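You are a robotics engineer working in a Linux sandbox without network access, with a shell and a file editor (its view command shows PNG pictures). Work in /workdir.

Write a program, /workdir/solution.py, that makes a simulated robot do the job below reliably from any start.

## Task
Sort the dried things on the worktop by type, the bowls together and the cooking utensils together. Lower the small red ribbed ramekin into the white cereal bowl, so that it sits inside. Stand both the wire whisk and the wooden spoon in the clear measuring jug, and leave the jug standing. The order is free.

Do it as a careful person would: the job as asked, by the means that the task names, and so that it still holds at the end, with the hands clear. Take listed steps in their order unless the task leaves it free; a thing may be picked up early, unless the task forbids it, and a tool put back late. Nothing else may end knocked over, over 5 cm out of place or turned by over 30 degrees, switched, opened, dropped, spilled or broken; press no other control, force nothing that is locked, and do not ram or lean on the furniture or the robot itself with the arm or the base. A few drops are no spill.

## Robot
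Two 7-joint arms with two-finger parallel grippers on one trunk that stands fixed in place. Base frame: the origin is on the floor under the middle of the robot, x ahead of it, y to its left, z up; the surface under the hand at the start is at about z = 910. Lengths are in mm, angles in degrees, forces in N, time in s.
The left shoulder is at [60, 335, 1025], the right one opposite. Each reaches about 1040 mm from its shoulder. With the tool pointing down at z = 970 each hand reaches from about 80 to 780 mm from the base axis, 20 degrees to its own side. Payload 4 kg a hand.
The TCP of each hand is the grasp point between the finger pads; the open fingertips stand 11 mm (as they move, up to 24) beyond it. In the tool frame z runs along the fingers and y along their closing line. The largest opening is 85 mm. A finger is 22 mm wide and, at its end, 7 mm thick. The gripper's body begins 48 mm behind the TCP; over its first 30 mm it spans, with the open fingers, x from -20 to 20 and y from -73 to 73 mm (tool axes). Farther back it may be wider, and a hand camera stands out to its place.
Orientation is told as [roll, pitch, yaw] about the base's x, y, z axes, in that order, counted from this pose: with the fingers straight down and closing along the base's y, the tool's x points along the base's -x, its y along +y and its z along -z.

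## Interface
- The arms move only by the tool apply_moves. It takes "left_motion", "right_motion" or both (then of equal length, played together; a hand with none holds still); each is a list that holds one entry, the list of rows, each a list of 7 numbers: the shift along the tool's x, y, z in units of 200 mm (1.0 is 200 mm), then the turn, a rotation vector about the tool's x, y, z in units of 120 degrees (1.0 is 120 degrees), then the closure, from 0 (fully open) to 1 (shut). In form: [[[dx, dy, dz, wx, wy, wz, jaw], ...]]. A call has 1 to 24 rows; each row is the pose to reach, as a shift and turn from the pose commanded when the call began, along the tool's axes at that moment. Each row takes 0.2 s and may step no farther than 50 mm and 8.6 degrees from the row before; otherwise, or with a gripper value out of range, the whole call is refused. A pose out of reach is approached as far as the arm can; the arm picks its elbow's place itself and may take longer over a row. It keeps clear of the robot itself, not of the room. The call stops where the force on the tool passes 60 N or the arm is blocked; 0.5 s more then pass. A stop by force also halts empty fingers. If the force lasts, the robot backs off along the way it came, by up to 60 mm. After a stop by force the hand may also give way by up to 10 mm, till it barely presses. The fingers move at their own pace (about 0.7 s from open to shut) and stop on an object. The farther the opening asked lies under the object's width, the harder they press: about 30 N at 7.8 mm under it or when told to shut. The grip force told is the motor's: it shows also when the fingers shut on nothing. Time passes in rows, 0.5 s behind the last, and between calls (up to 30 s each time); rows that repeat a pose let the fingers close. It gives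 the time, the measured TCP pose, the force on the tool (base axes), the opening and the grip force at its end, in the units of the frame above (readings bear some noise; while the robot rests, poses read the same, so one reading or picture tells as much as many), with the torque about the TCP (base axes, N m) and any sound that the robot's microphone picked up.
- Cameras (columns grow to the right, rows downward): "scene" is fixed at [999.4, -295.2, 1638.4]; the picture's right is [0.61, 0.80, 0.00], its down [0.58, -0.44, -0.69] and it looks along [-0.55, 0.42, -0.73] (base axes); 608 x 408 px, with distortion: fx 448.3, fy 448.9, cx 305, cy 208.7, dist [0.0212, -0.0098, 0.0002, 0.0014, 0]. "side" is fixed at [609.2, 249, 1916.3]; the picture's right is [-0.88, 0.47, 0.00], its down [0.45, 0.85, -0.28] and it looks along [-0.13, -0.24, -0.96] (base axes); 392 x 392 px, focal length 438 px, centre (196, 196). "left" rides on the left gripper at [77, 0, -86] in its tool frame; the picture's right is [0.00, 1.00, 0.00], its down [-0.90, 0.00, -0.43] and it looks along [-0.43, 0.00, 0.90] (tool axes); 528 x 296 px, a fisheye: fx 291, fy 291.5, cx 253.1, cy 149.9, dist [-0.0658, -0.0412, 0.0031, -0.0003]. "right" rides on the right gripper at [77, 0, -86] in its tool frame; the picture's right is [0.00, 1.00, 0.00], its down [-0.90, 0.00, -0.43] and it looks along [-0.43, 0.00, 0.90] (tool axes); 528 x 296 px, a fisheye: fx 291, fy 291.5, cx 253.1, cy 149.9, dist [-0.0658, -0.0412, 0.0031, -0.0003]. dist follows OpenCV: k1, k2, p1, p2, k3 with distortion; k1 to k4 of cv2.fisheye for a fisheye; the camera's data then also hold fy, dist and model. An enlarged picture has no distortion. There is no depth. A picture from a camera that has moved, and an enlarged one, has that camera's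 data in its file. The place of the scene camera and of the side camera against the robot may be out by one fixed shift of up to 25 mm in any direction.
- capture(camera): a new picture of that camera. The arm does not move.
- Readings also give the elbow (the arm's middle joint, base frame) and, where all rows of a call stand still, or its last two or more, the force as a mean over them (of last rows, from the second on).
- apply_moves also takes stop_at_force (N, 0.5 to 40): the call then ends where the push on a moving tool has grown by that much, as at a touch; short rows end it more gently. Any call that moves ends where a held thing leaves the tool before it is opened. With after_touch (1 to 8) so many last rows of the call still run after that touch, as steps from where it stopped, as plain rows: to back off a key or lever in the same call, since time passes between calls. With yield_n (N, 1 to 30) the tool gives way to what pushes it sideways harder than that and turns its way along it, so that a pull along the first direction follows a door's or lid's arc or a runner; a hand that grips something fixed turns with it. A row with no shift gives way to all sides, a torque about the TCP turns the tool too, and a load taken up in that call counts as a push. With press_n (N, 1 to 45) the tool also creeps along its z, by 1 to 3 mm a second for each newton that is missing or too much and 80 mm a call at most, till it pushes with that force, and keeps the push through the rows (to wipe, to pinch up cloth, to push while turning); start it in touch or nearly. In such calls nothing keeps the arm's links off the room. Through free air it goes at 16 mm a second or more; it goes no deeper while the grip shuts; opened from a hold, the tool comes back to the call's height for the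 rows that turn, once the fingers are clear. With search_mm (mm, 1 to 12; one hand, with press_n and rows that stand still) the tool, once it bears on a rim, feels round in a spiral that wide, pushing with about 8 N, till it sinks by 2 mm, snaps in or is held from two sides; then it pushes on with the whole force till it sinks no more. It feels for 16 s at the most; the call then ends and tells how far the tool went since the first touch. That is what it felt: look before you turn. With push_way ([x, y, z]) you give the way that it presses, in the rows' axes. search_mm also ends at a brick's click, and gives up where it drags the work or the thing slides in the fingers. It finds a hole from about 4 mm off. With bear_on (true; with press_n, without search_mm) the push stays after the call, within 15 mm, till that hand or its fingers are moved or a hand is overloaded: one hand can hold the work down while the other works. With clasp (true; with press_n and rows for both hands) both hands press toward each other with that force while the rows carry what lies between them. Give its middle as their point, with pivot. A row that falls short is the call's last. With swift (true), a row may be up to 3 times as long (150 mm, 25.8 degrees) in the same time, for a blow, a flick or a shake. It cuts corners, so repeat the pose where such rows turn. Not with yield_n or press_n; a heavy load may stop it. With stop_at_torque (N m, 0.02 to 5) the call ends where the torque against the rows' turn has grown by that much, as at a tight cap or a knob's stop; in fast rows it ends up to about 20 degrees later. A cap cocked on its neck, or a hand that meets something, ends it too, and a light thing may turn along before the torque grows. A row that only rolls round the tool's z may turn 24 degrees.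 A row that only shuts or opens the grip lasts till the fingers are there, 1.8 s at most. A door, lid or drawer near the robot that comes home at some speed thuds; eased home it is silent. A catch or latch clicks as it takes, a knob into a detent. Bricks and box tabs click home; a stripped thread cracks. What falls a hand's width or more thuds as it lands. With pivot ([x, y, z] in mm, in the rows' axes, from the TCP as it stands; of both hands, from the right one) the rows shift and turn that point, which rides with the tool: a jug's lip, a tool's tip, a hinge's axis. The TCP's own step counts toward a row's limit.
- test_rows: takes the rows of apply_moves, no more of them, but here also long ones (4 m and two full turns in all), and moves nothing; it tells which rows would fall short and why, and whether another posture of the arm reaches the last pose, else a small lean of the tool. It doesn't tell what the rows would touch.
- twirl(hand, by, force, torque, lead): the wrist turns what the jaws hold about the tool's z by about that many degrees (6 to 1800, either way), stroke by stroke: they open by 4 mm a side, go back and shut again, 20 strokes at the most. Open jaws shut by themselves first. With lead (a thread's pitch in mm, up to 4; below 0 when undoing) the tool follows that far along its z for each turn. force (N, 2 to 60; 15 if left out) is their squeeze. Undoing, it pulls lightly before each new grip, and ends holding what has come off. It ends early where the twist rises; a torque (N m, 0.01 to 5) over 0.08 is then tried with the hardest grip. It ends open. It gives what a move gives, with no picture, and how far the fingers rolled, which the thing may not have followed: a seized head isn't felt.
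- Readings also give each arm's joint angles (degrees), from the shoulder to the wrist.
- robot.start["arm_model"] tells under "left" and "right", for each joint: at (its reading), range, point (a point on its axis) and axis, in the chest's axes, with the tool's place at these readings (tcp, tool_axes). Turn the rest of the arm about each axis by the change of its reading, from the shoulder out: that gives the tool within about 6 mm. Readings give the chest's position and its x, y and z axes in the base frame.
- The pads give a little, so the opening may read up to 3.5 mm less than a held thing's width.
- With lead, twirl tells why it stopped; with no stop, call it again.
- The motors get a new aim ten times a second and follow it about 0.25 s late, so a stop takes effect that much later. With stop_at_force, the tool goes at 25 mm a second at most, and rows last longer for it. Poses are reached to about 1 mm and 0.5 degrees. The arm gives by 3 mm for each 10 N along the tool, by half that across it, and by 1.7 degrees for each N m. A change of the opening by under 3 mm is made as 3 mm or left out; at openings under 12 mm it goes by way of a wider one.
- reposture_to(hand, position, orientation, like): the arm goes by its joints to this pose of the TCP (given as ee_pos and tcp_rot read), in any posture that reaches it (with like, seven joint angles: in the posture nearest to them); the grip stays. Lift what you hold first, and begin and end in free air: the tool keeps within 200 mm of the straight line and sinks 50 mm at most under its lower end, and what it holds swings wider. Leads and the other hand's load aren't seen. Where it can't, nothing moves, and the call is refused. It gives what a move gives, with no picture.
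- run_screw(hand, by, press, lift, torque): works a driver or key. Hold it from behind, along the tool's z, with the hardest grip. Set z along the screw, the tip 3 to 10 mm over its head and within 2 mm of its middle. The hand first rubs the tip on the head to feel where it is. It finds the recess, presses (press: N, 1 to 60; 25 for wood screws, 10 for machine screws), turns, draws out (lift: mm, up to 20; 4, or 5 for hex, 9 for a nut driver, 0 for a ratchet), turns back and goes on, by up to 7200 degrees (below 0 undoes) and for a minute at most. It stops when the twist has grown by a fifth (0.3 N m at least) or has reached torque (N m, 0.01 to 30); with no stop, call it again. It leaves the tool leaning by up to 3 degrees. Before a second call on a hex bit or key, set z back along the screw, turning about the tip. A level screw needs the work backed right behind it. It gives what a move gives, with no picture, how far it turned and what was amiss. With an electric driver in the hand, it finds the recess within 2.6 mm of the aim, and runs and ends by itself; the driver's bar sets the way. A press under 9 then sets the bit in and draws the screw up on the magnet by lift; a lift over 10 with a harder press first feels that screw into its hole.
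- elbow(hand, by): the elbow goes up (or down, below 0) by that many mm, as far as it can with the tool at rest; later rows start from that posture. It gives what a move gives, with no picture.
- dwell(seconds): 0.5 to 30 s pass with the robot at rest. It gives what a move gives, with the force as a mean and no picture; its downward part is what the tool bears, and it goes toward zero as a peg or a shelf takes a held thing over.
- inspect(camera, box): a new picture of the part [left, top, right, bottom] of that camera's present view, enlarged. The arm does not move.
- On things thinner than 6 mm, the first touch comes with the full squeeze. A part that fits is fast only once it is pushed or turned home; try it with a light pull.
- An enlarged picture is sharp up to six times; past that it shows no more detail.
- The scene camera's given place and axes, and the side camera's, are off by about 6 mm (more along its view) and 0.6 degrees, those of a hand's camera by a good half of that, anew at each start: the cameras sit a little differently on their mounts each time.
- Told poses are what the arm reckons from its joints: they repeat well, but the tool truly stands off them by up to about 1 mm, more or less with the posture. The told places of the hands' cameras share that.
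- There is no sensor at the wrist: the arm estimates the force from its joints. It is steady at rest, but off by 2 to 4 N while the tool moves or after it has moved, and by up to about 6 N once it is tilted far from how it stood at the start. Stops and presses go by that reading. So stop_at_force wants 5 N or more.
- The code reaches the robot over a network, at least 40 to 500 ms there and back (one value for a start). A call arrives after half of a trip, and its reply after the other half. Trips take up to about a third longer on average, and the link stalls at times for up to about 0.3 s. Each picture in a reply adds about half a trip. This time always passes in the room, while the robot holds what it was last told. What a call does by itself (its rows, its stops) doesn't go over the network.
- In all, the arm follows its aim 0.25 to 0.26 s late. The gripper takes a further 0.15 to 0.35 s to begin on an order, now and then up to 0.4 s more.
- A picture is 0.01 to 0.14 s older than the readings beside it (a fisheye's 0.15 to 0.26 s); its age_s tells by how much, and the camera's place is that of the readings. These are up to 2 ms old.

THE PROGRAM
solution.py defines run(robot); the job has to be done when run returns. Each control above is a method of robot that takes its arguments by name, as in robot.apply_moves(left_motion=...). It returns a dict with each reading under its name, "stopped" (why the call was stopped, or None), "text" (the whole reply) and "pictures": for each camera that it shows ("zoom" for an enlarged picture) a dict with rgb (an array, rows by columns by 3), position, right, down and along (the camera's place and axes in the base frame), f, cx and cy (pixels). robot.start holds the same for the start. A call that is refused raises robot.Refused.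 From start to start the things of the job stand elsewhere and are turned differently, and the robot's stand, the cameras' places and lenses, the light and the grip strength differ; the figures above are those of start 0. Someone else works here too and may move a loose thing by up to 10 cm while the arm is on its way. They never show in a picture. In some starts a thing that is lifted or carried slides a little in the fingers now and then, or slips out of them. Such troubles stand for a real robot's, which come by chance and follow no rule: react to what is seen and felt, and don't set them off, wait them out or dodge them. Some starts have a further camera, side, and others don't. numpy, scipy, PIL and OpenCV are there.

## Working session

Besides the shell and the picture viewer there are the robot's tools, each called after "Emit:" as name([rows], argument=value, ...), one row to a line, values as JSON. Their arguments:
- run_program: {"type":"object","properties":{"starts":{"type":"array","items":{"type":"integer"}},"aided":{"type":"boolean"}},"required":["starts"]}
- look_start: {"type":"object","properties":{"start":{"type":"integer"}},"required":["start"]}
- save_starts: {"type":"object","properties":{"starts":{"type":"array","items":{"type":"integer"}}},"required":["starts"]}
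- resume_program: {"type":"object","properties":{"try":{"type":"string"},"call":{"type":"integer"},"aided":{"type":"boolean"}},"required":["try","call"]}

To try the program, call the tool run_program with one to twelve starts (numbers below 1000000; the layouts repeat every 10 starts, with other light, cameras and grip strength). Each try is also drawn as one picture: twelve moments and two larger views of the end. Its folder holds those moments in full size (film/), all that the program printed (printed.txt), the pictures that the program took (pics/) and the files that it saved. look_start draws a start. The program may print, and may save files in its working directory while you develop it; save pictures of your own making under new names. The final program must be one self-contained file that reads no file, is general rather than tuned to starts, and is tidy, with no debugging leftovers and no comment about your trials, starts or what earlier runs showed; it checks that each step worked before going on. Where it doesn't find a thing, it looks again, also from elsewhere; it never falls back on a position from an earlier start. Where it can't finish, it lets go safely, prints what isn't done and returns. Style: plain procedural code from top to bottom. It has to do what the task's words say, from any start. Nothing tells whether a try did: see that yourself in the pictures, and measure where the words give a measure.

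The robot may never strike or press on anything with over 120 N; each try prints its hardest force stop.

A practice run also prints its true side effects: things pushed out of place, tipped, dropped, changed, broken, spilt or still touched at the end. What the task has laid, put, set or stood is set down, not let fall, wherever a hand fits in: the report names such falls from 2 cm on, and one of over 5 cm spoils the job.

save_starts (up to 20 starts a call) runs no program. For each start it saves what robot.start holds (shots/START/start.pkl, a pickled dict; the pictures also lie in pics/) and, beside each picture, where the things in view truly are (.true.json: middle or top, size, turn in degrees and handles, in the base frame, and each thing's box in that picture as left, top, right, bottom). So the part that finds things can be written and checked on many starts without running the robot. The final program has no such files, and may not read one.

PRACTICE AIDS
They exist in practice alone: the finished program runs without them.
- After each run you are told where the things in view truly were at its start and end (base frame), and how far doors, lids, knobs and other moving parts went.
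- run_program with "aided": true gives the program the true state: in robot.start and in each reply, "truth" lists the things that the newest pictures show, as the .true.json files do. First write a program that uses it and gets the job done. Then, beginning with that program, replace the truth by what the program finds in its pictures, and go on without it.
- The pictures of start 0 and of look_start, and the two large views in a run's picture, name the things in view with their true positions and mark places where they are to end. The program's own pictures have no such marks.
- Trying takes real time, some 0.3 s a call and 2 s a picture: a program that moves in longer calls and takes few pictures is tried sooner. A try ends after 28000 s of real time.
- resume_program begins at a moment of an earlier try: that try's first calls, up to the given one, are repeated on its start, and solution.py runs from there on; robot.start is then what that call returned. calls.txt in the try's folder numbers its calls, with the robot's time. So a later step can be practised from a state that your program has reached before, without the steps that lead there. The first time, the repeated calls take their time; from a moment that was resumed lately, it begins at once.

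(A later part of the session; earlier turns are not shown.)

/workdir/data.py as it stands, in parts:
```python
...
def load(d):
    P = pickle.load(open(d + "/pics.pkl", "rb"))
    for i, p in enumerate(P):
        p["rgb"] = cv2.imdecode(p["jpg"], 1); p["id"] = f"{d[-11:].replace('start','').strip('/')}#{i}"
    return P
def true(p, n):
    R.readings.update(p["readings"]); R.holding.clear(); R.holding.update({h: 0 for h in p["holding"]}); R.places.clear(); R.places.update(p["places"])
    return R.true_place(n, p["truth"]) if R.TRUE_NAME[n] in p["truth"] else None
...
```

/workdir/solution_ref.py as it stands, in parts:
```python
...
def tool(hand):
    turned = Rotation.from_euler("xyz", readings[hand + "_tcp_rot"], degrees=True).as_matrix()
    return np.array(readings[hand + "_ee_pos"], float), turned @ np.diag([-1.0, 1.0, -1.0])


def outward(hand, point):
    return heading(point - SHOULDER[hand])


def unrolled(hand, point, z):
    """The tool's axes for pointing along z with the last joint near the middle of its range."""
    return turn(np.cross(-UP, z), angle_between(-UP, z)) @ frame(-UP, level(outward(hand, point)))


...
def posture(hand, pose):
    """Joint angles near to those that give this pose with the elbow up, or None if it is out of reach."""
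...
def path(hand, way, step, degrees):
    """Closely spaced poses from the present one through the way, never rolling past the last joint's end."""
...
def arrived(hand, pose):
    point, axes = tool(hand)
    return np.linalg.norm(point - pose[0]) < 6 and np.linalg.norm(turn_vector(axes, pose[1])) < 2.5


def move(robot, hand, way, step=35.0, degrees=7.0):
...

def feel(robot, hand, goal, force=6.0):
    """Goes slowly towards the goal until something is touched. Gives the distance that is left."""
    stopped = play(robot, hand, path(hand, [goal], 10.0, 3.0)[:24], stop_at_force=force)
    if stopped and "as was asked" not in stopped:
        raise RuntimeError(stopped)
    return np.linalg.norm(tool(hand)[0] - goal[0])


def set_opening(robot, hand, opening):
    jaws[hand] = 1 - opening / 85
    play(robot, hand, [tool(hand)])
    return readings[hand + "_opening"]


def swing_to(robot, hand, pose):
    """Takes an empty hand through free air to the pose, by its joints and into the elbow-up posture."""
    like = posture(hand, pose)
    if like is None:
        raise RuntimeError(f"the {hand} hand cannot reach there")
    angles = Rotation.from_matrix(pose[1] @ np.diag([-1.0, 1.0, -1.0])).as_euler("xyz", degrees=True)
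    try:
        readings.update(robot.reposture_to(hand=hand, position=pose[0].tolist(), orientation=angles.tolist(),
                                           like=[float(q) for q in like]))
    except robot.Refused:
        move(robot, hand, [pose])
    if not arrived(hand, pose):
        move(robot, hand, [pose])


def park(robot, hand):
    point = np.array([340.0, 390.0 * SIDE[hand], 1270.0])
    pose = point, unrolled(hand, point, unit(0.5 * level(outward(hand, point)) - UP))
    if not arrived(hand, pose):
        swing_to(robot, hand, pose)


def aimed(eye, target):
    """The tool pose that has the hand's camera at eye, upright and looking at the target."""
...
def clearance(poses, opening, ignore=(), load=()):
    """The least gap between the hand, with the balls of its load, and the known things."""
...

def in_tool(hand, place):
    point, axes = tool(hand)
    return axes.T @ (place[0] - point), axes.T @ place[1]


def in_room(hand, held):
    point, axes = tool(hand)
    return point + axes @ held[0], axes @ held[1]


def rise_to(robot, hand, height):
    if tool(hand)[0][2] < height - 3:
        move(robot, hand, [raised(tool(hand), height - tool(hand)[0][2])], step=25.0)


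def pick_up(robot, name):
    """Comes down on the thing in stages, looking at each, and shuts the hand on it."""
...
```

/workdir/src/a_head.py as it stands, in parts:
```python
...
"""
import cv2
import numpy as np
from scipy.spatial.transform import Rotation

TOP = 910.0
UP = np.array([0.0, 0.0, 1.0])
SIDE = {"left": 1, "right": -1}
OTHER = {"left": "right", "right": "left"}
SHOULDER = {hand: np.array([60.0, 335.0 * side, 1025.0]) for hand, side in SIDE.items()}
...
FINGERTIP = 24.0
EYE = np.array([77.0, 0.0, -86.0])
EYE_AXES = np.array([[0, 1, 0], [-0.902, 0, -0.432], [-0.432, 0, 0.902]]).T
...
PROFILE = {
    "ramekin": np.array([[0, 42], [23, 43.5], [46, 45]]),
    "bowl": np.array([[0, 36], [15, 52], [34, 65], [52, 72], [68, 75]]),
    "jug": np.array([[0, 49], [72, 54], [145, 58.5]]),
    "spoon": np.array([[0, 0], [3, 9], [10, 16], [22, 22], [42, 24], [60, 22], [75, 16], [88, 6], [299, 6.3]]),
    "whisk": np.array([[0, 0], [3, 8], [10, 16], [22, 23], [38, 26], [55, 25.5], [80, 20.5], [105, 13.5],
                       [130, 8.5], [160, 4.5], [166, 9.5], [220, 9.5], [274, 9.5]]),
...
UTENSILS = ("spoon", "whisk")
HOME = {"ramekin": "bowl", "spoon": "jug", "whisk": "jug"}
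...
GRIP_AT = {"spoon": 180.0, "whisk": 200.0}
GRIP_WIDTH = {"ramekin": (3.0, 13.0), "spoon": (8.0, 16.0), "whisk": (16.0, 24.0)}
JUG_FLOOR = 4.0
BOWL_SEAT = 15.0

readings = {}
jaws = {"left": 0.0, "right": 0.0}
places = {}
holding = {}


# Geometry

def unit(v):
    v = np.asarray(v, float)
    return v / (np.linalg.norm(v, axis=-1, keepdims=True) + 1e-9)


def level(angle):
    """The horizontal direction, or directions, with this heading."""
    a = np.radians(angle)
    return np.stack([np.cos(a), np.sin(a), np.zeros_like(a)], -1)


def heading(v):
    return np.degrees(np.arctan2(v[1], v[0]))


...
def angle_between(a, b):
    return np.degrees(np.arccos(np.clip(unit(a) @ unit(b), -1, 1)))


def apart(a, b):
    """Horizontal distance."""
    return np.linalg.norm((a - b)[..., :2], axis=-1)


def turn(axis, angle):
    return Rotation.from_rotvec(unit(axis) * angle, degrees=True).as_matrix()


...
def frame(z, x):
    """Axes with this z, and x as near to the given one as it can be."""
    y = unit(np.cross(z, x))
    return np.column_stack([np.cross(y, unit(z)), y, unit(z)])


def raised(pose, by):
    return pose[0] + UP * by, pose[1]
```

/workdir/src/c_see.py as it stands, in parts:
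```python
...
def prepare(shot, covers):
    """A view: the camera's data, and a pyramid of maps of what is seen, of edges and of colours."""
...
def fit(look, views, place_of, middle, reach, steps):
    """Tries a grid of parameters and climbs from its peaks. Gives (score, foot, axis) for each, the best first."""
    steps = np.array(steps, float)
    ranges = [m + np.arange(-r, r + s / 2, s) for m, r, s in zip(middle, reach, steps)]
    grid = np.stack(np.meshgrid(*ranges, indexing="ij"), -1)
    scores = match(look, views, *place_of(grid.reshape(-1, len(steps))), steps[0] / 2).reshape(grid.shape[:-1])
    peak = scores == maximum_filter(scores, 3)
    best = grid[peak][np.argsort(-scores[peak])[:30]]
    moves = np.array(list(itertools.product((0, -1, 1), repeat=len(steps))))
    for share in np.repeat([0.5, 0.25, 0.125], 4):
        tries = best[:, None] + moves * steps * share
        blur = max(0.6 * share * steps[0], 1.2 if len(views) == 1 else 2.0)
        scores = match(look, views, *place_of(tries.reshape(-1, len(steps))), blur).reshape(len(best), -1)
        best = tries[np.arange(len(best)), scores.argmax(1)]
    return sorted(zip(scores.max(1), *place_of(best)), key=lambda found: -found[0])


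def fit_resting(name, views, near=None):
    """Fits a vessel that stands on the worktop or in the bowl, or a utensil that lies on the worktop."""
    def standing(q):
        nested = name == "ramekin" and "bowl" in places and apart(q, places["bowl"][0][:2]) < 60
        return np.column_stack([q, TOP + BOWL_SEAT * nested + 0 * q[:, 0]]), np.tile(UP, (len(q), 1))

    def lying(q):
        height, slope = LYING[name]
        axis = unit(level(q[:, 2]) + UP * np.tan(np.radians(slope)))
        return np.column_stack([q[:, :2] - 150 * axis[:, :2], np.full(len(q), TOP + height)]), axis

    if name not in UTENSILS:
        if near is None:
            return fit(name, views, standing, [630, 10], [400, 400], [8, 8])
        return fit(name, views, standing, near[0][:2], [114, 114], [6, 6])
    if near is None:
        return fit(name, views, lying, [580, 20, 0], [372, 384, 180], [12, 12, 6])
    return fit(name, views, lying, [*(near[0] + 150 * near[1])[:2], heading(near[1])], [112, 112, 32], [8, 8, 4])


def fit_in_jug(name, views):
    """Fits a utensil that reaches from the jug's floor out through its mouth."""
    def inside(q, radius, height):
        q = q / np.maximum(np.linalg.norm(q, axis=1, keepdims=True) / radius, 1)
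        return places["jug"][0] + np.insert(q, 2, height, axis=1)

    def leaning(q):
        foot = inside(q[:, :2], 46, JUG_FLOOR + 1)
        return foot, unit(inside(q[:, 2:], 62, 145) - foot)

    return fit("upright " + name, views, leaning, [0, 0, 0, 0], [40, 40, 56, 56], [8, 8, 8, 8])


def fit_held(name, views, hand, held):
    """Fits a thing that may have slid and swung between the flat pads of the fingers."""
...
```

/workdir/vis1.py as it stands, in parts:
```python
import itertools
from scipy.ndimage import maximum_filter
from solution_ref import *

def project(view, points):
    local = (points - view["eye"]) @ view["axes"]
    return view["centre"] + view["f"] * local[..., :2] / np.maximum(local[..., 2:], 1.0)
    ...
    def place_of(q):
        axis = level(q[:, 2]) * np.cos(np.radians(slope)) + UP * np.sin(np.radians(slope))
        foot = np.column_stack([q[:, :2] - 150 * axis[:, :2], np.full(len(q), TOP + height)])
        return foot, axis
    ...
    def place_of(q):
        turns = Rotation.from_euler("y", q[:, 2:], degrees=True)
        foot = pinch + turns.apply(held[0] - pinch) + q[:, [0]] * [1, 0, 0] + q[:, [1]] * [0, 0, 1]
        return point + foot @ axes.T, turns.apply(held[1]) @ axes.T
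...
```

View /workdir/start0/pics/000_scene.png

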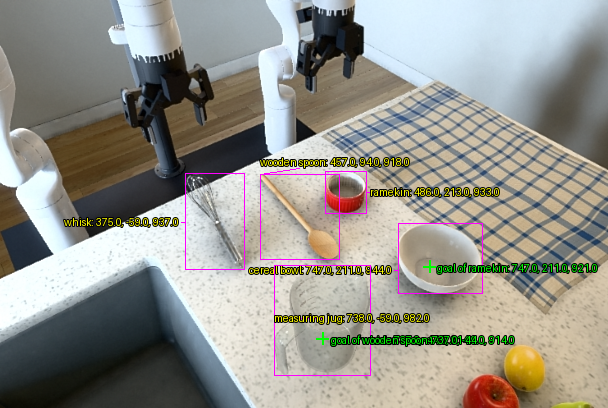

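```bash
cd /workdir && ls shots | head -30; python3 - <<'E'
import json,glob
for s in range(0,10):
    f=glob.glob(f'shots/{s}/pics/*scene.true.json')
    if not f: continue
    T=json.load(open(f[0]))
    T=T if isinstance(T,list) else T.get('things',T)
    print(s,[ (t['name'][:7],[int(x) for x in t.get('centre',t.get('top'))[:2]],int(t.get('yaw',0))) for t in T if any(k in t['name'] for k in ('ramek','bowl','jug','spoon','whisk'))])
print(json.dumps(T)[:2500])
E
sed -n 1,200p runs/006_start17/log.txt | cut -c1-190 | tail -50
```

```text
0
1
10
11
12
13
14
15
16
17
18
19
2
3
4
5
6
7
8
9
0 [('ramekin', [486, 213], -26), ('cereal ', [747, 211], -73), ('whisk', [375, -59], 172), ('measuri', [737, -44], -86), ('wooden ', [457, 94], -4), ('measuri', [738, -59], -86)]
1 [('ramekin', [338, 134], 62), ('cereal ', [682, 82], 149), ('whisk', [430, -187], 0), ('measuri', [756, -149], -44), ('wooden ', [440, -67], 0)]
2 [('ramekin', [400, 201], -91), ('cereal ', [861, 158], 168), ('whisk', [537, -82], -172), ('measuri', [807, -126], 49), ('wooden ', [399, 51], 170)]
3 [('ramekin', [579, 174], -47), ('cereal ', [831, 196], 161), ('whisk', [447, -58], -13), ('measuri', [762, -107], 50), ('wooden ', [386, 45], -178), ('measuri', [771, -96], 50)]
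4 [('ramekin', [498, 197], -154), ('cereal ', [686, 112], -156), ('whisk', [390, -135], -2), ('measuri', [804, -110], 178), ('wooden ', [418, 61], -9)]
5 [('ramekin', [551, -20], -34), ('cereal ', [754, 128], -13), ('whisk', [430, -170], 0), ('measuri', [754, -85], -143), ('wooden ', [377, 95], -89)]
6 [('ramekin', [409, -2], 153), ('cereal ', [638, 92], 56), ('whisk', [480, -219], 0), ('measuri', [886, -33], 93), ('wooden ', [405, -149], 1)]
7 [('ramekin', [559, 114], -6), ('cereal ', [786, 83], 89), ('whisk', [430, -234], 0), ('measuri', [792, -178], -141), ('wooden ', [573, -38], -2), ('measuri', [781, -187], -141)]
8 [('ramekin', [542, 33], 82), ('cereal ', [786, 170], 79), ('whisk', [464, -163], -18), ('measuri', [756, -90], 40), ('wooden ', [393, 104], 105)]
9 [('ramekin', [321, 195], -56), ('cereal ', [604, 135], 26), ('whisk', [479, -121], 177), ('measuri', [793, -66], -19), ('wooden ', [440, -20], 0)]
[{"name": "ramekin", "centre": [321.0, 195.0, 933.0], "size": [90.0, 88.0, 46.0], "yaw": -56.0, "tilt": 0, "foot_top_z": [910.0, 956.0], "box": [368, 242, 407, 282]}, {"name": "cereal bowl", "centre": [604.0, 135.0, 944.0], "size": [150.0, 148.0, 68.0], "yaw": 26.0, "tilt": 0, "foot_top_z": [910.0, 978.0], "box": [244, 269, 314, 329]}, {"name": "whisk", "centre": [479.0, -121.0, 937.0], "size": [289.0, 56.0, 53.0], "yaw": 177.0, "tilt": 0, "foot_top_z": [910.0, 963.0], "handles": [[559.0, -124.0, 924.0]], "box": [205, 199, 298, 255]}, {"name": "measuring jug", "top": [793.0, -66.0, 914.0], "size": [72.0, 72.0], "yaw": -19.0}, {"name": "wooden spoon", "centre": [440.0, -20.0, 918.0], "size": [299.0, 48.0, 16.0], "yaw": 0.0, "tilt": 0, "foot_top_z": [910.0, 926.0], "handles": [[381.0, -20.0, 916.0]], "box": [241, 217, 334, 273]}, {"name": "checked tea towel", "centre":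 [599.0, 496.0, 911.0], "corners": [[930.0, 259.0, 911.0], [925.0, 721.0, 911.0], [264.0, 730.0, 911.0], [268.0, 267.0, 912.0]], "top_z": 913.0, "own_corners": [[264.0, 730.0, 911.0], [268.0, 267.0, 912.0], [930.0, 259.0, 911.0], [925.0, 721.0, 911.0]], "lies_open": 1.0, "box": [233, 274, 619, 420]}]
 409.0 PIC 45 left stand_utensil>look_again jug {'measurin': ([784.0, -187.0, 982.0], 0)}
 409.0 apply right t=413.0 [780.9, -180.4, 1279.6] [59, 56, 94, 102, -158, 56, 99] op 20.0 24.8  
 413.0 PIC 46 left stand_utensil>held_place whisk {'whisk': ([788.0, -179.0, 1225.0], 99)}
 413.0 PIC 47 left stand_utensil>look_again jug {'measurin': ([784.0, -187.0, 982.0], 0)}
 413.0 apply right t=418.8 [775.9, -187.2, 1206.9] [49, 95, 124, 109, -172, 69, 55] op 20.0 24.5 stopped in row 8 (right hand): the arm was blocked (forearm on something ou ['the right forea
 418.8 apply right t=420.5 [776.7, -188.1, 1282.7] [48, 86, 128, 103, -163, 70, 53] op 20.0 25.2  ['the right forearm leant on something, up to 12 N', 'hardest press of base, trunk or arm so
 420.5 apply right t=426.4 [557.2, -183.4, 1136.2] [61, 45, 106, 73, -58, 101, 41] op 20.0 24.8  ['hardest press of base, trunk or arm so far: 56 N', 'stops so far: 1']
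 426.4 apply right t=431.4 [453.7, -208.7, 1082.4] [64, 22, 70, 86, -21, 87, 107] op 20.0 24.6  ['hardest press of base, trunk or arm so far: 56 N', 'stops so far: 1']
 431.4 apply right t=436.3 [375.5, -237.0, 976.2] [62, 10, 53, 113, -9, 61, 175] op 20.0 25.0  ['hardest press of base, trunk or arm so far: 56 N', 'stops so far: 1']
 436.3 apply right t=438.8 [374.1, -236.7, 935.4] [49, 12, 39, 118, -9, 53, 175] op 20.0 24.7  ['hardest press of base, trunk or arm so far: 56 N', 'stops so far: 1']
 438.8 apply right t=440.5 [374.8, -236.6, 935.6] [49, 12, 39, 118, -9, 53, 175] op 40.0 0.0  ['hardest press of base, trunk or arm so far: 56 N', 'stops so far: 1']
 440.5 apply right t=442.8 [373.9, -238.3, 1110.2] [51, 1, 36, 94, 0, 85, 165] op 40.0 0.1  ['hardest press of base, trunk or arm so far: 56 N', 'stops so far: 1']
 442.8 apply right t=444.8 [373.8, -238.4, 1109.3] [51, 1, 36, 94, -1, 85, 165] op 84.8 0.0  ['hardest press of base, trunk or arm so far: 56 N', 'stops so far: 1']
 444.8 repos left t=452.2 [353.8, 127.1, 1282.8] [35, -13, -2, 82, 3, 81, -18] op 85.3 0.1  ['hardest press of base, trunk or arm so far: 56 N', 'stops so far: 1']
 452.2 repos right t=462.5 [354.5, -127.0, 1282.3] [36, -13, -1, 82, 4, 80, -18] op 84.8 0.1  ['hardest press of base, trunk or arm so far: 56 N', 'stops so far: 1']
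 462.5 PIC 48 left survey whisk {'whisk': ([430.0, -236.0, 937.0], 0)}
 462.5 PIC 49 right survey whisk {'whisk': ([430.0, -236.0, 937.0], 0)}
 462.5 repos left t=466.3 [600.8, 132.1, 1280.4] [21, 8, 1, 70, 2, 59, -9] op 85.3 0.1  ['hardest press of base, trunk or arm so far: 56 N', 'stops so far: 1']
 466.3 repos right t=468.6 [600.4, -131.3, 1279.7] [21, 8, 0, 70, 2, 59, -9] op 84.8 0.1  ['hardest press of base, trunk or arm so far: 56 N', 'stops so far: 1']
 468.6 PIC 50 left survey whisk {'whisk': ([430.0, -236.0, 937.0], 0)}
 468.6 PIC 51 right survey whisk {'whisk': ([430.0, -236.0, 937.0], 0)}
 468.6 repos left t=472.5 [339.7, 389.7, 1269.9] [-11, -20, 1, 86, 0, 87, 1] op 85.3 0.1  ['hardest press of base, trunk or arm so far: 56 N', 'stops so far: 1']
 472.5 repos right t=482.3 [374.0, -237.6, 1135.5] [8, 2, -9, 88, 0, 90, 162] op 84.8 0.1  ['hardest press of base, trunk or arm so far: 56 N', 'stops so far: 1']
 482.3 apply right t=484.0 [373.4, -237.0, 1055.5] [8, 3, -9, 101, 1, 75, 162] op 84.8 0.0  ['hardest press of base, trunk or arm so far: 56 N', 'stops so far: 1']
 484.0 PIC 52 right stand_utensil>pick_up>look_again whisk {'whisk': ([430.0, -236.0, 937.0], 0)}
 484.0 apply right t=486.1 [374.0, -237.4, 980.8] [8, 8, -9, 111, 1, 62, 162] op 44.7 0.1  ['hardest press of base, trunk or arm so far: 56 N', 'stops so far: 1']
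 486.1 PIC 53 right stand_utensil>pick_up>look_again whisk {'whisk': ([430.0, -236.0, 937.0], 0)}
 486.1 apply right t=488.2 [374.2, -237.3, 965.8] [8, 9, -10, 113, 2, 58, 161] op 44.7 0.1  ['hardest press of base, trunk or arm so far: 56 N', 'stops so far: 1']
 488.2 apply right t=490.3 [373.9, -237.4, 935.6] [8, 11, -10, 117, 2, 52, 160] op 44.7 0.0  ['hardest press of base, trunk or arm so far: 56 N', 'stops so far: 1']
 490.3 PIC 54 right stand_utensil>pick_up>look_again whisk {'whisk': ([430.0, -236.0, 937.0], 0)}
 490.3 apply right t=492.7 [373.9, -237.4, 936.0] [8, 11, -10, 117, 2, 52, 160] op 20.0 25.0  ['hardest press of base, trunk or arm so far: 56 N', 'stops so far: 1']
 492.7 apply right t=495.0 [374.1, -237.2, 1056.3] [7, 3, -10, 101, 1, 75, 162] op 20.0 24.6  ['hardest press of base, trunk or arm so far: 56 N', 'stops so far: 1']
 495.0 apply right t=498.8 [458.7, -207.4, 1083.8] [15, 14, -3, 83, 1, 83, 78] op 20.0 24.2  ['hardest press of base, trunk or arm so far: 56 N', 'stops so far: 1']
 498.8 apply right t=502.3 [536.9, -179.4, 1109.7] [24, 26, 13, 61, -6, 93, 5] op 20.0 24.3  ['hardest press of base, trunk or arm so far: 56 N', 'stops so far: 1']
 502.3 apply right t=509.2 [667.0, -205.5, 1284.5] [74, 46, 108, 119, -142, 62, 101] op 20.0 24.9  ['hardest press of base, trunk or arm so far: 56 N', 'stops so far: 1']
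 509.2 repos left t=517.0 [583.6, 74.5, 1274.9] [-38, 14, -48, 112, 68, -46, -59] op 85.3 0.0  ['hardest press of base, trunk or arm so far: 56 N', 'stops so far: 1']
 517.0 PIC 55 left stand_utensil>held_place whisk {'whisk': ([671.0, -205.0, 1228.0], 94)}
 517.0 PIC 56 left stand_utensil>look_again jug {'measurin': ([784.0, -187.0, 982.0], 0)}
 517.0 apply right t=520.9 [779.6, -181.0, 1280.3] [60, 56, 96, 102, -157, 56, 98] op 20.0 25.1  ['hardest press of base, trunk or arm so far: 56 N', 'stops so far: 1']
 520.9 PIC 57 left stand_utensil>held_place whisk {'whisk': ([788.0, -180.0, 1225.0], 98)}
 520.9 PIC 58 left stand_utensil>look_again jug {'measurin': ([784.0, -187.0, 982.0], 0)}
 520.9 apply right t=526.6 [774.5, -185.4, 1184.6] [52, 95, 119, 110, -175, 68, 61] op 20.0 25.2 stopped in row 8 (right hand): the arm was blocked (forearm on something ou ['the right forea
 526.6 apply right t=529.1 [775.9, -185.5, 1281.5] [51, 83, 124, 103, -163, 68, 59] op 20.0 24.9  ['the right forearm leant on something, up to 16 N', 'hardest press of base, trunk or arm so
 529.1 apply right t=534.2 [557.9, -183.6, 1137.5] [61, 45, 105, 73, -58, 101, 41] op 20.0 24.6  ['hardest press of base, trunk or arm so far: 56 N', 'stops so far: 2']
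 534.2 apply right t=539.4 [452.1, -209.3, 1082.5] [64, 22, 69, 86, -20, 87, 106] op 20.0 24.7  ['hardest press of base, trunk or arm so far: 56 N', 'stops so far: 2']
 539.4 apply right t=544.3 [374.7, -238.5, 975.9] [65, 10, 57, 114, -10, 61, 175] op 20.0 24.8  ['hardest press of base, trunk or arm so far: 56 N', 'stops so far: 2']
 544.3 apply right t=546.8 [373.0, -236.7, 936.2] [52, 12, 43, 118, -10, 53, 175] op 20.0 25.1  ['hardest press of base, trunk or arm so far: 56 N', 'stops so far: 2']
 546.8 apply right t=548.4 [372.8, -237.0, 935.2] [52, 12, 43, 118, -10, 53, 175] op 40.0 0.0  ['hardest press of base, trunk or arm so far: 56 N', 'stops so far: 2']
 548.4 apply right t=550.7 [373.2, -237.6, 1111.3] [54, 1, 39, 94, 0, 85, 164] op 40.0 0.0  ['hardest press of base, trunk or arm so far: 56 N', 'stops so far: 2']
 550.7 apply right t=552.7 [373.4, -237.8, 1110.8] [54, 1, 39, 94, -1, 86, 164] op 85.3 0.0  ['hardest press of base, trunk or arm so far: 56 N', 'stops so far: 2']
```

```bash
cd /workdir && cp -r src src_v3 && python3 - <<'E'
import re
s=open('src/a_head.py').read()
s=s.replace('''import cv2
import numpy as np
from scipy.spatial''','''import itertools

import cv2
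import numpy as np
from scipy.ndimage import maximum_filter
from scipy.spatial''')
s=s.replace('''    "ramekin": np.array([[0, 42], [23, 43.5], [46, 45]]),
    "bowl": np.array([[0, 36], [15, 52], [34, 65], [52, 72], [68, 75]]),
    "jug": np.array([[0, 49], [72, 54], [145, 58.5]]),
''','''    "bowl": np.array([[0, 36], [15, 52], [34, 65], [52, 72], [68, 75]]),
    "jug": np.array([[0, 49], [72, 54], [145, 58.5]]),
    "ramekin": np.array([[0, 42], [23, 43.5], [46, 45]]),
''')
open('src/a_head.py','w').write(s)

s=open('src/b_arm.py').read()
old=s[s.index('def swing_to'):s.index('def park')]
new='''def swing_to(robot, hand, pose):
    """Takes the hand through free air to the pose, by its joints and into the elbow-up posture."""
    like = posture(hand, pose)
    if like is None:
        raise RuntimeError(f"the {hand} hand cannot reach there")
    angles = Rotation.from_matrix(pose[1] @ np.diag([-1.0, 1.0, -1.0])).as_euler("xyz", degrees=True)
    try:
        readings.update(robot.reposture_to(hand=hand, position=pose[0].tolist(), orientation=angles.tolist(),
                                           like=[float(q) for q in like]))
    except robot.Refused:
        move(robot, hand, [pose])
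    if readings["stopped"]:
        raise RuntimeError(readings["stopped"])
    if not arrived(hand, pose):
        move(robot, hand, [pose])


'''
s=s.replace(old,new)
open('src/b_arm.py','w').write(s)
E
cat > src/c_look.py <<'E'


# Looking

def finger_covers(hand):
    """The corners of the hand's two fingers, which hide what lies behind them."""
    point, axes = tool(hand)
    opening = readings[hand + "_opening"]
    half, tip = opening / 2, 25 - 13 * (opening / 85) ** 2
    corners = np.array([[12, half - 1, tip], [-12, half - 1, tip], [12, half + 9, tip], [14, half + 22, -18],
                        [16, 76, -50], [-12, half - 3, -50]])
    return [point + (corners * [1, side, 1]) @ axes.T for side in (-1, 1)]


def picture(robot, hand, target=None, span=1000.0):
    """A square view from the hand's camera: its middle, or what lies within span of the target."""
    lens = robot.start["pictures"][hand]
    height, width = lens["rgb"].shape[:2]
    point, axes = tool(hand)
    ray = UP if target is None else EYE_AXES.T @ (axes.T @ (target - point) - EYE)
    half = min(lens["f"] * np.arctan2(span, np.linalg.norm(ray)), height / 2)
    middle = [lens["cx"], lens["cy"]] + lens["f"] * np.radians(angle_between(ray, UP)) * unit(ray[:2])
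    middle = np.clip(middle, half, [width - half, height - half])
    reply = robot.inspect(camera=hand, box=np.r_[middle - half, middle + half].round().astype(int).tolist())
    return prepare(reply["pictures"]["zoom"], finger_covers("left") + finger_covers("right"))


def shift(name, a, b):
    """How far two places of a thing differ, a degree counting as a millimetre."""
    s = GRIP_AT.get(name, 0.0)
    return np.hypot(apart(a[0] + s * a[1], b[0] + s * b[1]), angle_between(a[1], b[1]))


def at_home(name):
    if name not in places or HOME.get(name) not in places:
        return False
    foot, axis = places[name]
    return axis[2] > 0.7 and apart(foot, places[HOME[name]][0]) < (25 if name == "ramekin" else 60)


def search(name, views, lead):
    """The place of a thing anywhere on the worktop, if it fits well and leads its rivals by this factor."""
    found = fit_resting(name, views)
    rival = max([score for score, place in found if shift(name, place, found[0][1]) > 30], default=0)
    if found and found[0][0] > max(SURE_AFAR[name], lead * rival):
        return found[0][1]
    return None


def survey(robot):
    """Looks over the worktop with both hands, and from further places as long as a thing is missing."""
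    views = []
    for eye_x, eye_y, aim_x, aim_y in SURVEY:
        for hand, side in SIDE.items():
            eye, aim = np.array([eye_x, eye_y * side, TOP + 485]), np.array([aim_x, aim_y * side, TOP])
            swing_to(robot, hand, aimed(eye, aim))
        views += [picture(robot, hand) for hand in SIDE]
        if len(views) < 4:
            continue
        for name in PROFILE:
            if not at_home(name):
                places.pop(name, None)
                place = search(name, views, 1.1 if len(views) < 2 * len(SURVEY) else 1.0)
                if place:
                    places[name] = place
        if len(places) == len(PROFILE):
            return
    if "jug" in places and not all(name in places for name in UTENSILS):
        check_jug(robot)


def look_again(robot, hand, name):
    """Updates a resting thing from the hand's camera. Tells how far it has moved: infinity, if it is not seen."""
    before = places[name]
    for _ in range(3):
        last = places[name]
        view = picture(robot, hand) if name in HOME else picture(robot, hand, last[0] + UP * 70, 170.0)
        found = [(score * (1.15 if shift(name, place, last) < 25 else 1), place)
                 for score, place in fit_resting(name, [view], last) if score > SURE_NEAR[name]]
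        if found:
            places[name] = max(found, key=lambda each: each[0])[1]
            if shift(name, places[name], last) < 10:
                return shift(name, places[name], before)
    return np.inf


def watch_pose(hand, foot, direction, round_by, height):
    """A pose that looks at this height over the foot, from about so many degrees round from the direction."""
    middle = foot - level(direction) * 40
    for distance, further in itertools.product((400, 330, 260), (0, 10, -10, 20, -20, 30, -30)):
        eye = middle + level(direction + SIDE[hand] * (round_by + further)) * distance + UP * 440
        pose = aimed(eye, middle + UP * height)
        if posture(hand, pose):
            return pose
    raise RuntimeError(f"the {hand} hand has no place to watch from")


def held_place(robot, hand, name, held):
    """Where the thing now sits in the hand, as the other hand's camera sees it."""
    if name in UTENSILS:
        view = picture(robot, OTHER[hand])
    else:
        view = picture(robot, OTHER[hand], tool(hand)[0], 150.0)
    score, place = fit_held(name, [view], hand, held)[0]
    if score < SURE_UPRIGHT[name]:
        raise RuntimeError(f"the {name} is not seen in the {hand} hand")
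    return in_tool(hand, place)


def check_jug(robot):
    """Looks at the jug from the robot's side and notes which of the utensils stand in it."""
    jug = places["jug"][0]
    hand = min(SIDE, key=lambda h: apart(jug, SHOULDER[h]))
    sought = [name for name in UTENSILS if name not in places or at_home(name)]
    for name in sought:
        places.pop(name, None)
    park(robot, OTHER[hand])
    views = []
    for round_by in (180, 145, 215):
        swing_to(robot, hand, watch_pose(hand, jug, outward(hand, jug), round_by, 230))
        views.append(picture(robot, hand, jug + UP * 140, 220.0))
        if len(views) < 2:
            continue
        for score, place in fit_resting("jug", views, places["jug"])[:1]:
            if score > SURE_NEAR["jug"]:
                places["jug"] = place
        for name in sought:
            score, place = fit_in_jug(name, views)[0]
            if score > SURE_UPRIGHT[name]:
                places[name] = place
        if all(name in places for name in sought):
            return
E
cat > src/d_job.py <<'E'


# Taking hold

def wall_grip(foot, direction, tilt, side):
    """The pose that pinches the wall of a ramekin at foot, leaning so that it points along the direction."""
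    axes = turn(level(direction + 90), -tilt) @ frame(-UP, level(direction))
    tips = foot + level(direction + 90 * side) * 42 + UP * (28 + 5 * np.sin(np.radians(tilt)))
    return tips - FINGERTIP * axes[:, 2], axes


def handle_grip(name, pitch, roll):
    """The pose that pinches a lying utensil's handle, with the camera towards the handle's end."""
    foot, axis = places[name]
    back = level(heading(axis))
    axes = turn(back, roll) @ turn(np.cross(UP, back), pitch) @ frame(-UP, back)
    middle = foot + GRIP_AT[name] * axis
    lowest = max(middle[2] - 14, TOP + 1.5) + 11 * abs(axes[2, 0]) + 14 * abs(axes[2, 1])
    return middle + axes[:, 2] * ((lowest - middle[2]) / axes[2, 2] - FINGERTIP), axes


def ramekin_plans():
    """Ways to take the ramekin and set it in the bowl, the plainest first: (gap, hand, grip, (tilt, side))."""
    ramekin, bowl = places["ramekin"][0], places["bowl"][0]
    for hand in sorted(SIDE, key=lambda h: apart(bowl, SHOULDER[h])):
        for tilt, side, swivel in itertools.product((10, 20, 30, 40, 50), (SIDE[hand], -SIDE[hand]),
                                                    (0, 45, -45, 90, -90)):
            grip = wall_grip(ramekin, outward(hand, ramekin) + swivel, tilt, side)
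            seat = wall_grip(bowl + UP * BOWL_SEAT, outward(hand, bowl), tilt, side)
            if all(posture(hand, p) for p in (grip, raised(grip, 120), seat, raised(seat, 100))):
                gap = min(clearance([grip], 40, ["ramekin"]), clearance([seat], 16, ["ramekin", "bowl"]))
                yield gap, hand, grip, (tilt, side)


def utensil_plans(name):
    """Ways to take a lying utensil, the plainest first."""
    hands = sorted(SIDE, key=lambda h: apart(places["jug"][0], SHOULDER[h]))
    for pitch, roll in ((0, 0), (15, 0), (0, 12), (0, -12), (-15, 0), (28, 0), (0, 24), (0, -24), (-28, 0)):
        for hand in hands:
            grip = handle_grip(name, pitch, roll)
            if posture(hand, grip) and posture(hand, raised(grip, 120)):
                yield clearance([grip], 45, [name]), hand, grip, None


def plan(name, hands=tuple(SIDE)):
    """The first way with room to spare, or else the one with most room."""
    best = None
    for way in ramekin_plans() if name == "ramekin" else utensil_plans(name):
        if way[1] in hands:
            if way[0] > 10:
                return way[1:]
            if best is None or way[0] > best[0]:
                best = way
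    if best is None or best[0] < -12:
        raise RuntimeError(f"no way to take the {name}")
    return best[1:]


def high_over(hand, grip):
    return next(raised(grip, by) for by in (200, 160, 120) if by == 120 or posture(hand, raised(grip, by)))


def pick_up(robot, name):
    """Comes down on the thing in stages, looking at each, and shuts the hand on it."""
    hand, grip, how = plan(name)
    park(robot, OTHER[hand])
    swing_to(robot, hand, high_over(hand, grip))
    for attempt in range(5):
        jaws[hand] = 0.0
        move(robot, hand, [raised(grip, 120)])
        moved = look_again(robot, hand, name)
        if moved == np.inf:
            raise RuntimeError(f"lost sight of the {name}")
        hand, grip, how = plan(name, [hand])
        if moved < 25:
            jaws[hand] = 1 - (40 if name == "ramekin" else 45) / 85
            move(robot, hand, [raised(grip, 100), raised(grip, 55)])
            moved = look_again(robot, hand, name)
            hand, grip, how = plan(name, [hand])
            if moved < 20 or (moved == np.inf and attempt > 1):
                break
            rise_to(robot, hand, grip[0][2] + 120)
    else:
        raise RuntimeError(f"the {name} is not seen in one place")
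    move(robot, hand, [raised(grip, 55)])
    if feel(robot, hand, grip, 8.0) > 4:
        raise RuntimeError(f"the fingers met something on their way round the {name}")
    holding[hand] = [grip]
    opening = set_opening(robot, hand, 0.0)
    if not GRIP_WIDTH[name][0] < opening < GRIP_WIDTH[name][1]:
        raise RuntimeError(f"the fingers shut to {opening} mm on the {name}")
    return hand, how, in_tool(hand, places.pop(name))


def let_go(robot, hand):
    """Brings what the hand still holds back to where it was taken, sets it down and lifts the hand clear."""
    way = holding.get(hand)
    if way and set_opening(robot, hand, 0.0) > 2.5 and not arrived(hand, way[0]):
        rise_to(robot, hand, way[-1][0][2])
        move(robot, hand, [way[-1]], 25.0, 5.0)
        while len(way) > 2:
            way.pop()
            swing_to(robot, hand, way[-1])
        feel(robot, hand, way[0], 8.0)
    if way:
        set_opening(robot, hand, 40.0)
        del holding[hand]
    rise_to(robot, hand, TOP + 200)
    set_opening(robot, hand, 85.0)


# The two kinds of job

def holding_pose(held, foot, axis, direction):
    """The tool pose that brings the held thing to (foot, axis), with the fingers closing across the direction."""
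    axes = frame(axis, level(direction + 90)) @ frame(held[1], [0, -1, 0]).T
    return foot - axes @ held[0], axes


def nest_ramekin(robot):
    """Carries the ramekin over the bowl and lowers it till it bears, while the other hand watches."""
    hand, (tilt, side), held = pick_up(robot, "ramekin")
    watcher, bowl = OTHER[hand], places["bowl"][0]
    seat = wall_grip(bowl + UP * BOWL_SEAT, outward(hand, bowl), tilt, side)
    low_way = [raised(tool(hand), 90), raised(seat, 75)]
    rims = [[*(held[0] + held[1] * 23 + 25 * level(a)), 25] for a in range(0, 360, 60)]
    extra = 0 if clearance(path(hand, low_way, 20.0, 7.0), 8, ["bowl"], rims) > 0 else 85
    holding[hand].append(raised(low_way[0], extra))
    move(robot, hand, [raised(pose, extra) for pose in low_way], 20.0, 5.0)
    swing_to(robot, watcher, watch_pose(watcher, bowl, outward(hand, bowl), 110, 140))
    for _ in range(4):
        held = held_place(robot, hand, "ramekin", held)
        moved = look_again(robot, watcher, "bowl")
        if moved == np.inf:
            raise RuntimeError("lost sight of the bowl")
        bowl = places["bowl"][0]
        seat = holding_pose(held, bowl + UP * BOWL_SEAT, UP, outward(hand, bowl))
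        move(robot, hand, [raised(seat, 75)], 20.0, 5.0)
        if moved < 15:
            if feel(robot, hand, raised(seat, -15)) < 27:
                break
            move(robot, hand, [raised(seat, 75)], 20.0)
    else:
        raise RuntimeError("the ramekin would not go down into the bowl")
    set_opening(robot, hand, 17.0)
    del holding[hand]
    move(robot, hand, [raised(seat, 35), raised(seat, 95)], 20.0)
    set_opening(robot, hand, 85.0)
    places["ramekin"] = bowl + UP * BOWL_SEAT, UP
    if look_again(robot, hand, "ramekin") == np.inf or not at_home("ramekin"):
        del places["ramekin"]
        raise RuntimeError("the ramekin is not seen in the bowl")


def bring_upright(robot, hand, held):
    """Lifts a utensil and turns it, well clear of the jug, to hang head down before it."""
    jug = places["jug"][0]
    direction = outward(hand, jug)
    middle = SHOULDER[hand] + level(direction - 6 * SIDE[hand]) * min(480, apart(jug, SHOULDER[hand]) - 250)
    middle[2] = TOP + 250
    holding[hand].append(high_over(hand, tool(hand)))
    move(robot, hand, holding[hand][-1:], 18.0, 5.0)
    for pose in ((middle, unrolled(hand, middle, -UP)),
                 holding_pose(held, jug + UP * 175 - level(direction) * 120, UP, direction)):
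        swing_to(robot, hand, pose)
        holding[hand].append(pose)


def stand_utensil(robot, name):
    """Lowers a utensil to the jug's floor and leans it towards the rim, while the other hand watches."""
    hand, _, held = pick_up(robot, name)
    watcher, jug = OTHER[hand], places["jug"][0]
    bring_upright(robot, hand, held)
    swing_to(robot, watcher, watch_pose(watcher, jug, outward(hand, jug), 110, 255))
    ahead, aside, lean_ahead, lean_aside, ball = STANCE[name]
    over_jug = False
    for _ in range(6):
        last, held = held, held_place(robot, hand, name, held)
        if -held[0] @ held[1] < 150 or angle_between(held[1], [1, 0, 0]) > 50:
            raise RuntimeError(f"the {name} has slid too far in the fingers")
        moved = look_again(robot, watcher, "jug")
        if moved == np.inf:
            raise RuntimeError("lost sight of the jug")
        jug = places["jug"][0]
        direction = outward(hand, jug)
        forward, sideways = level(direction), level(direction + 90 * SIDE[hand])
        mouth = holding_pose(held, jug + forward * min(ahead, 15) + UP * 130, UP, direction)
        if over_jug and moved < 10 and np.linalg.norm(held[0] - last[0]) < 15:
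            lean = unit(UP + forward * lean_ahead / 2)
            down = holding_pose(held, jug + UP * JUG_FLOOR + forward * ahead, lean, direction)
            move(robot, hand, [raised(mouth, 35), mouth, raised(down, 40)], 20.0)
            if feel(robot, hand, raised(down, -20)) < 34:
                break
            move(robot, hand, [raised(down, 40), mouth], 20.0)
        move(robot, hand, [raised(mouth, 40)], 25.0, 5.0)
        over_jug = True
    else:
        raise RuntimeError(f"the {name} would not go down into the jug")
    centre = in_room(hand, held)[0] + lean * ball + UP * 3 + sideways * aside
    lean = unit(UP + forward * lean_ahead + sideways * lean_aside)
    move(robot, hand, [raised(tool(hand), 3), holding_pose(held, centre - lean * ball, lean, direction)], degrees=3.0)
    set_opening(robot, hand, 48.0)
    del holding[hand]
    point, axes = tool(hand)
    point = point - axes[:, 2] * 60
    move(robot, hand, [(point, axes), (point - forward * 50 + UP * 110, axes)], 20.0)
    set_opening(robot, hand, 85.0)
    check_jug(robot)
    if not at_home(name):
        raise RuntimeError(f"the {name} is not seen in the jug")


def run(robot):
    readings.update(robot.start)
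    tries = dict.fromkeys(HOME, 0)
    for _ in range(14):
        try:
            for hand in SIDE:
                if jaws[hand] or tool(hand)[0][2] < TOP + 180:
                    let_go(robot, hand)
            to_do = [name for name in HOME if not at_home(name) and tries[name] < 4]
            if not to_do:
                break
            survey(robot)
            for name in to_do:
                tries[name] += 1
                if name not in places or HOME[name] not in places or at_home(name):
                    continue
                if name == "ramekin":
                    nest_ramekin(robot)
                else:
                    stand_utensil(robot, name)
        except (RuntimeError, robot.Refused) as trouble:
            print(f"Starting afresh: {trouble}")
    for name in HOME:
        if not at_home(name):
            print(f"Not done: the {name} is not seen in the {HOME[name]}.")
    for hand in SIDE:
        park(robot, hand)
E
python3 - <<'E'
s=open('/workdir/src/a_head.py').read()
s=s.replace('''JUG_FLOOR = 4.0
BOWL_SEAT = 15.0
''','''JUG_FLOOR = 4.0
BOWL_SEAT = 15.0

# How a utensil is left in the jug: its head's place ahead and aside, its lean ahead and aside, the radius of its end.
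STANCE = {"spoon": (22, 0, 0.14, 0, 10), "whisk": (-10, 13, -0.03, -0.45, 28)}

# Where the left camera looks over the worktop from, and what it aims at (x, y, x, y). The right one mirrors it.
SURVEY = ((380, 130, 400, 70), (600, 140, 740, 70), (450, 300, 520, 330), (560, 260, 860, 200))

# The least scores that count as a sighting.
SURE_AFAR = {"bowl": 0.42, "jug": 0.38, "ramekin": 0.38, "spoon": 0.5, "whisk": 0.45}
SURE_NEAR = {"bowl": 0.4, "jug": 0.42, "ramekin": 0.38, "spoon": 0.43, "whisk": 0.38}
SURE_UPRIGHT = {"ramekin": 0.3, "spoon": 0.35, "whisk": 0.35}
''')
open('/workdir/src/a_head.py','w').write(s)

s=open('/workdir/src/b_arm.py').read()
s=s.replace('''def outward(hand, point):''','''def in_tool(hand, place):
    point, axes = tool(hand)
    return axes.T @ (place[0] - point), axes.T @ place[1]


def in_room(hand, held):
    point, axes = tool(hand)
    return point + axes @ held[0], axes @ held[1]


def outward(hand, point):''')
s=s.replace('''def feel(robot''','''def rise_to(robot, hand, height):
    if tool(hand)[0][2] < height - 3:
        move(robot, hand, [raised(tool(hand), height - tool(hand)[0][2])], step=25.0)


def feel(robot''')
open('/workdir/src/b_arm.py','w').write(s)

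s=open('/workdir/src/c_see.py').read()
s=s.replace('Gives (score, foot, axis) for each, the best first.','Gives (score, place) for each, the best first.')
s=s.replace('sorted(zip(scores.max(1), *place_of(best)), key=lambda found: -found[0])','sorted(zip(scores.max(1), zip(*place_of(best))), key=lambda found: -found[0])')
old=s[s.index('    if name not in UTENSILS:\n        if near is None'):s.index('def fit_in_jug')]
new='''    if name in UTENSILS and near:
        middle = near[0] + 150 * near[1]
        return fit(name, views, lying, [*middle[:2], heading(near[1])], [112, 112, 32], [8, 8, 4])
    if name in UTENSILS:
        return fit(name, views, lying, [580, 20, 0], [372, 384, 180], [12, 12, 6])
    if near:
        found = fit(name, views, standing, near[0][:2], [114, 114], [6, 6])
    else:
        found = fit(name, views, standing, [630, 10], [400, 400], [8, 8])
    if name == "jug" and "bowl" in places:
        return [(score, place) for score, place in found if apart(place[0], places["bowl"][0]) > 110]
    return found


'''
s=s.replace(old,new)
open('/workdir/src/c_see.py','w').write(s)
E
cat > src/z_debug.py <<'E'


# ---- development only
import pickle, sys, time, traceback
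TRUTH = {}
PICS = []
LOG = []
TRUE_NAME = {"ramekin": "ramekin", "bowl": "cereal bowl", "jug": "measuring jug top", "spoon": "wooden spoon", "whisk": "whisk"}
def true_place(name, T=None):
    t = (T or TRUTH).get(TRUE_NAME[name])
    if t is None: return None
    if name == "jug":
        return np.array([*t["top"][:2], TOP]), UP
    c = np.array(t["centre"])
    if name in UTENSILS:
        h = np.array(t["handles"][0])
        d = unit(h - c)
        if name == "whisk":
            if t["tilt"] < 2: d = unit(-level(t["yaw"]) - 0.073 * UP)
            elif holding and "whisk" not in places:
                A = tool(next(iter(holding)))[1]
                d = turn(A[:, 1], 4.9) @ d
            return h - d * 224, d
        if abs(c[2] - h[2]) < 4: d = -level(t["yaw"])
        return h - d * 209, d
    return c - UP * PROFILE[name][-1, 0] / 2, UP
def log(*a):
    LOG.append(f"{readings.get('time', 0):6.1f} " + " ".join(str(np.round(x, 1).tolist()) if isinstance(x, (np.ndarray, float)) else str(x) for x in a))
def stack():
    return ">".join(f.name for f in traceback.extract_stack() if f.name in ("survey", "pick_up", "nest_ramekin", "stand_utensil", "look_again", "held_place", "check_jug", "let_go"))
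def local(key):
    f = sys._getframe(2)
    while f:
        if f.f_locals.get(key) is not None and f.f_code.co_name not in ("keep", "call"): return f.f_locals[key]
        f = f.f_back
def keep(r, hand):
    now = {t["name"] + ("" if "centre" in t else " top"): t for t in r.get("truth", [])}
    TRUTH.update(now)
    p = dict(list(r["pictures"].values())[0])
    p["jpg"] = cv2.imencode(".png", p.pop("rgb"))[1]
    PICS.append(dict(p, hand=hand, held=local("held"), tag=stack(), name=local("name"), truth=dict(TRUTH), now=list(now), places=dict(places), holding=list(holding), fits=[],
                     readings={k: v for k, v in readings.items() if k not in ("pictures", "truth", "text", "arm_model")}))
_fit = fit
def fit(look, views, *a):
    found = _fit(look, views, *a)
    name = look.split()[-1]
    F = [f for f in found if not (name == "jug" and "bowl" in places and apart(f[1][0], places["bowl"][0]) <= 110)] or found
    t = true_place(name)
    s, p = F[0]
    rival = next((f for f in F if max(np.linalg.norm(f[1][0] - p[0]), angle_between(f[1][1], p[1])) > 30), (0, p))
    PICS[-1]["fits"].append(dict(look=look, n=len(views), found=F[:12], true=t, tag=stack()))
    log("FIT", len(PICS) - 1, stack().split(">")[-1], look, len(views), f"{s:.2f}/{rival[0]:.2f}", p[0].round(), np.round(p[1], 2).tolist(),
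        *(["err", (p[0] - t[0]).round(), round(angle_between(p[1], t[1]), 1)] if t else []))
    return found
_run = run
_print = print
def print(*a):
    log("PRINT", *a); _print(str(a[0])[:110])
class Spy:
    def __init__(self, robot):
        self.robot = robot; self.Refused = robot.Refused; self.start = robot.start
    def __getattr__(self, k):
        fn = getattr(self.robot, k)
        def call(**kw):
            try:
                r = fn(**kw)
            except self.Refused as e:
                log("REFUSED", k, stack(), e); raise
            if k == "inspect":
                keep(r, kw["camera"])
            if k in ("apply_moves", "reposture_to"):
                h = kw.get("hand") or ("left" if "left_motion" in kw else "right")
                extra = [l for l in r["text"].split("\n") if not l.startswith(("time", "left_", "right_", "chest", "left joints", "right joints", "truth", "stopped"))]
                log(k[:5], h, f"t={r['time']}", np.array(r[h + "_ee_pos"]), np.round(r[h + "_joint angles"]).astype(int).tolist(), "op", r[h + "_opening"], r[h + "_grip_force"], (r["stopped"] or "")[:75], str(extra)[:150] if extra else "")
            return r
        return call
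def run(robot):
    t0 = time.time(); c0 = time.process_time()
    for t in robot.start.get("truth", []):
        TRUTH[t["name"] + ("" if "centre" in t else " top")] = t
    try:
        _run(Spy(robot))
    finally:
        log("real", time.time() - t0, "cpu", time.process_time() - c0)
        open("log.txt", "w").write("\n".join(LOG) + "\n")
        pickle.dump(PICS, open("pics.pkl", "wb"))
E
cat > build.sh <<'E'
#!/bin/bash
cd /workdir
cat src/a_head.py src/b_arm.py src/c_see.py src/c_look.py src/d_job.py > final.py
cat final.py src/z_debug.py > solution_ref.py
if [ "$1" = final ]; then cp final.py solution.py; else cp solution_ref.py solution.py; fi
python3 -c "import solution" && awk 'length>120{print FILENAME": "FNR}' final.py; wc -l solution.py
E
chmod +x build.sh; rm src/c_truth.py; ./build.sh; python3 -m pyflakes final.py 2>/dev/null | head
```

```text
950 solution.py
```

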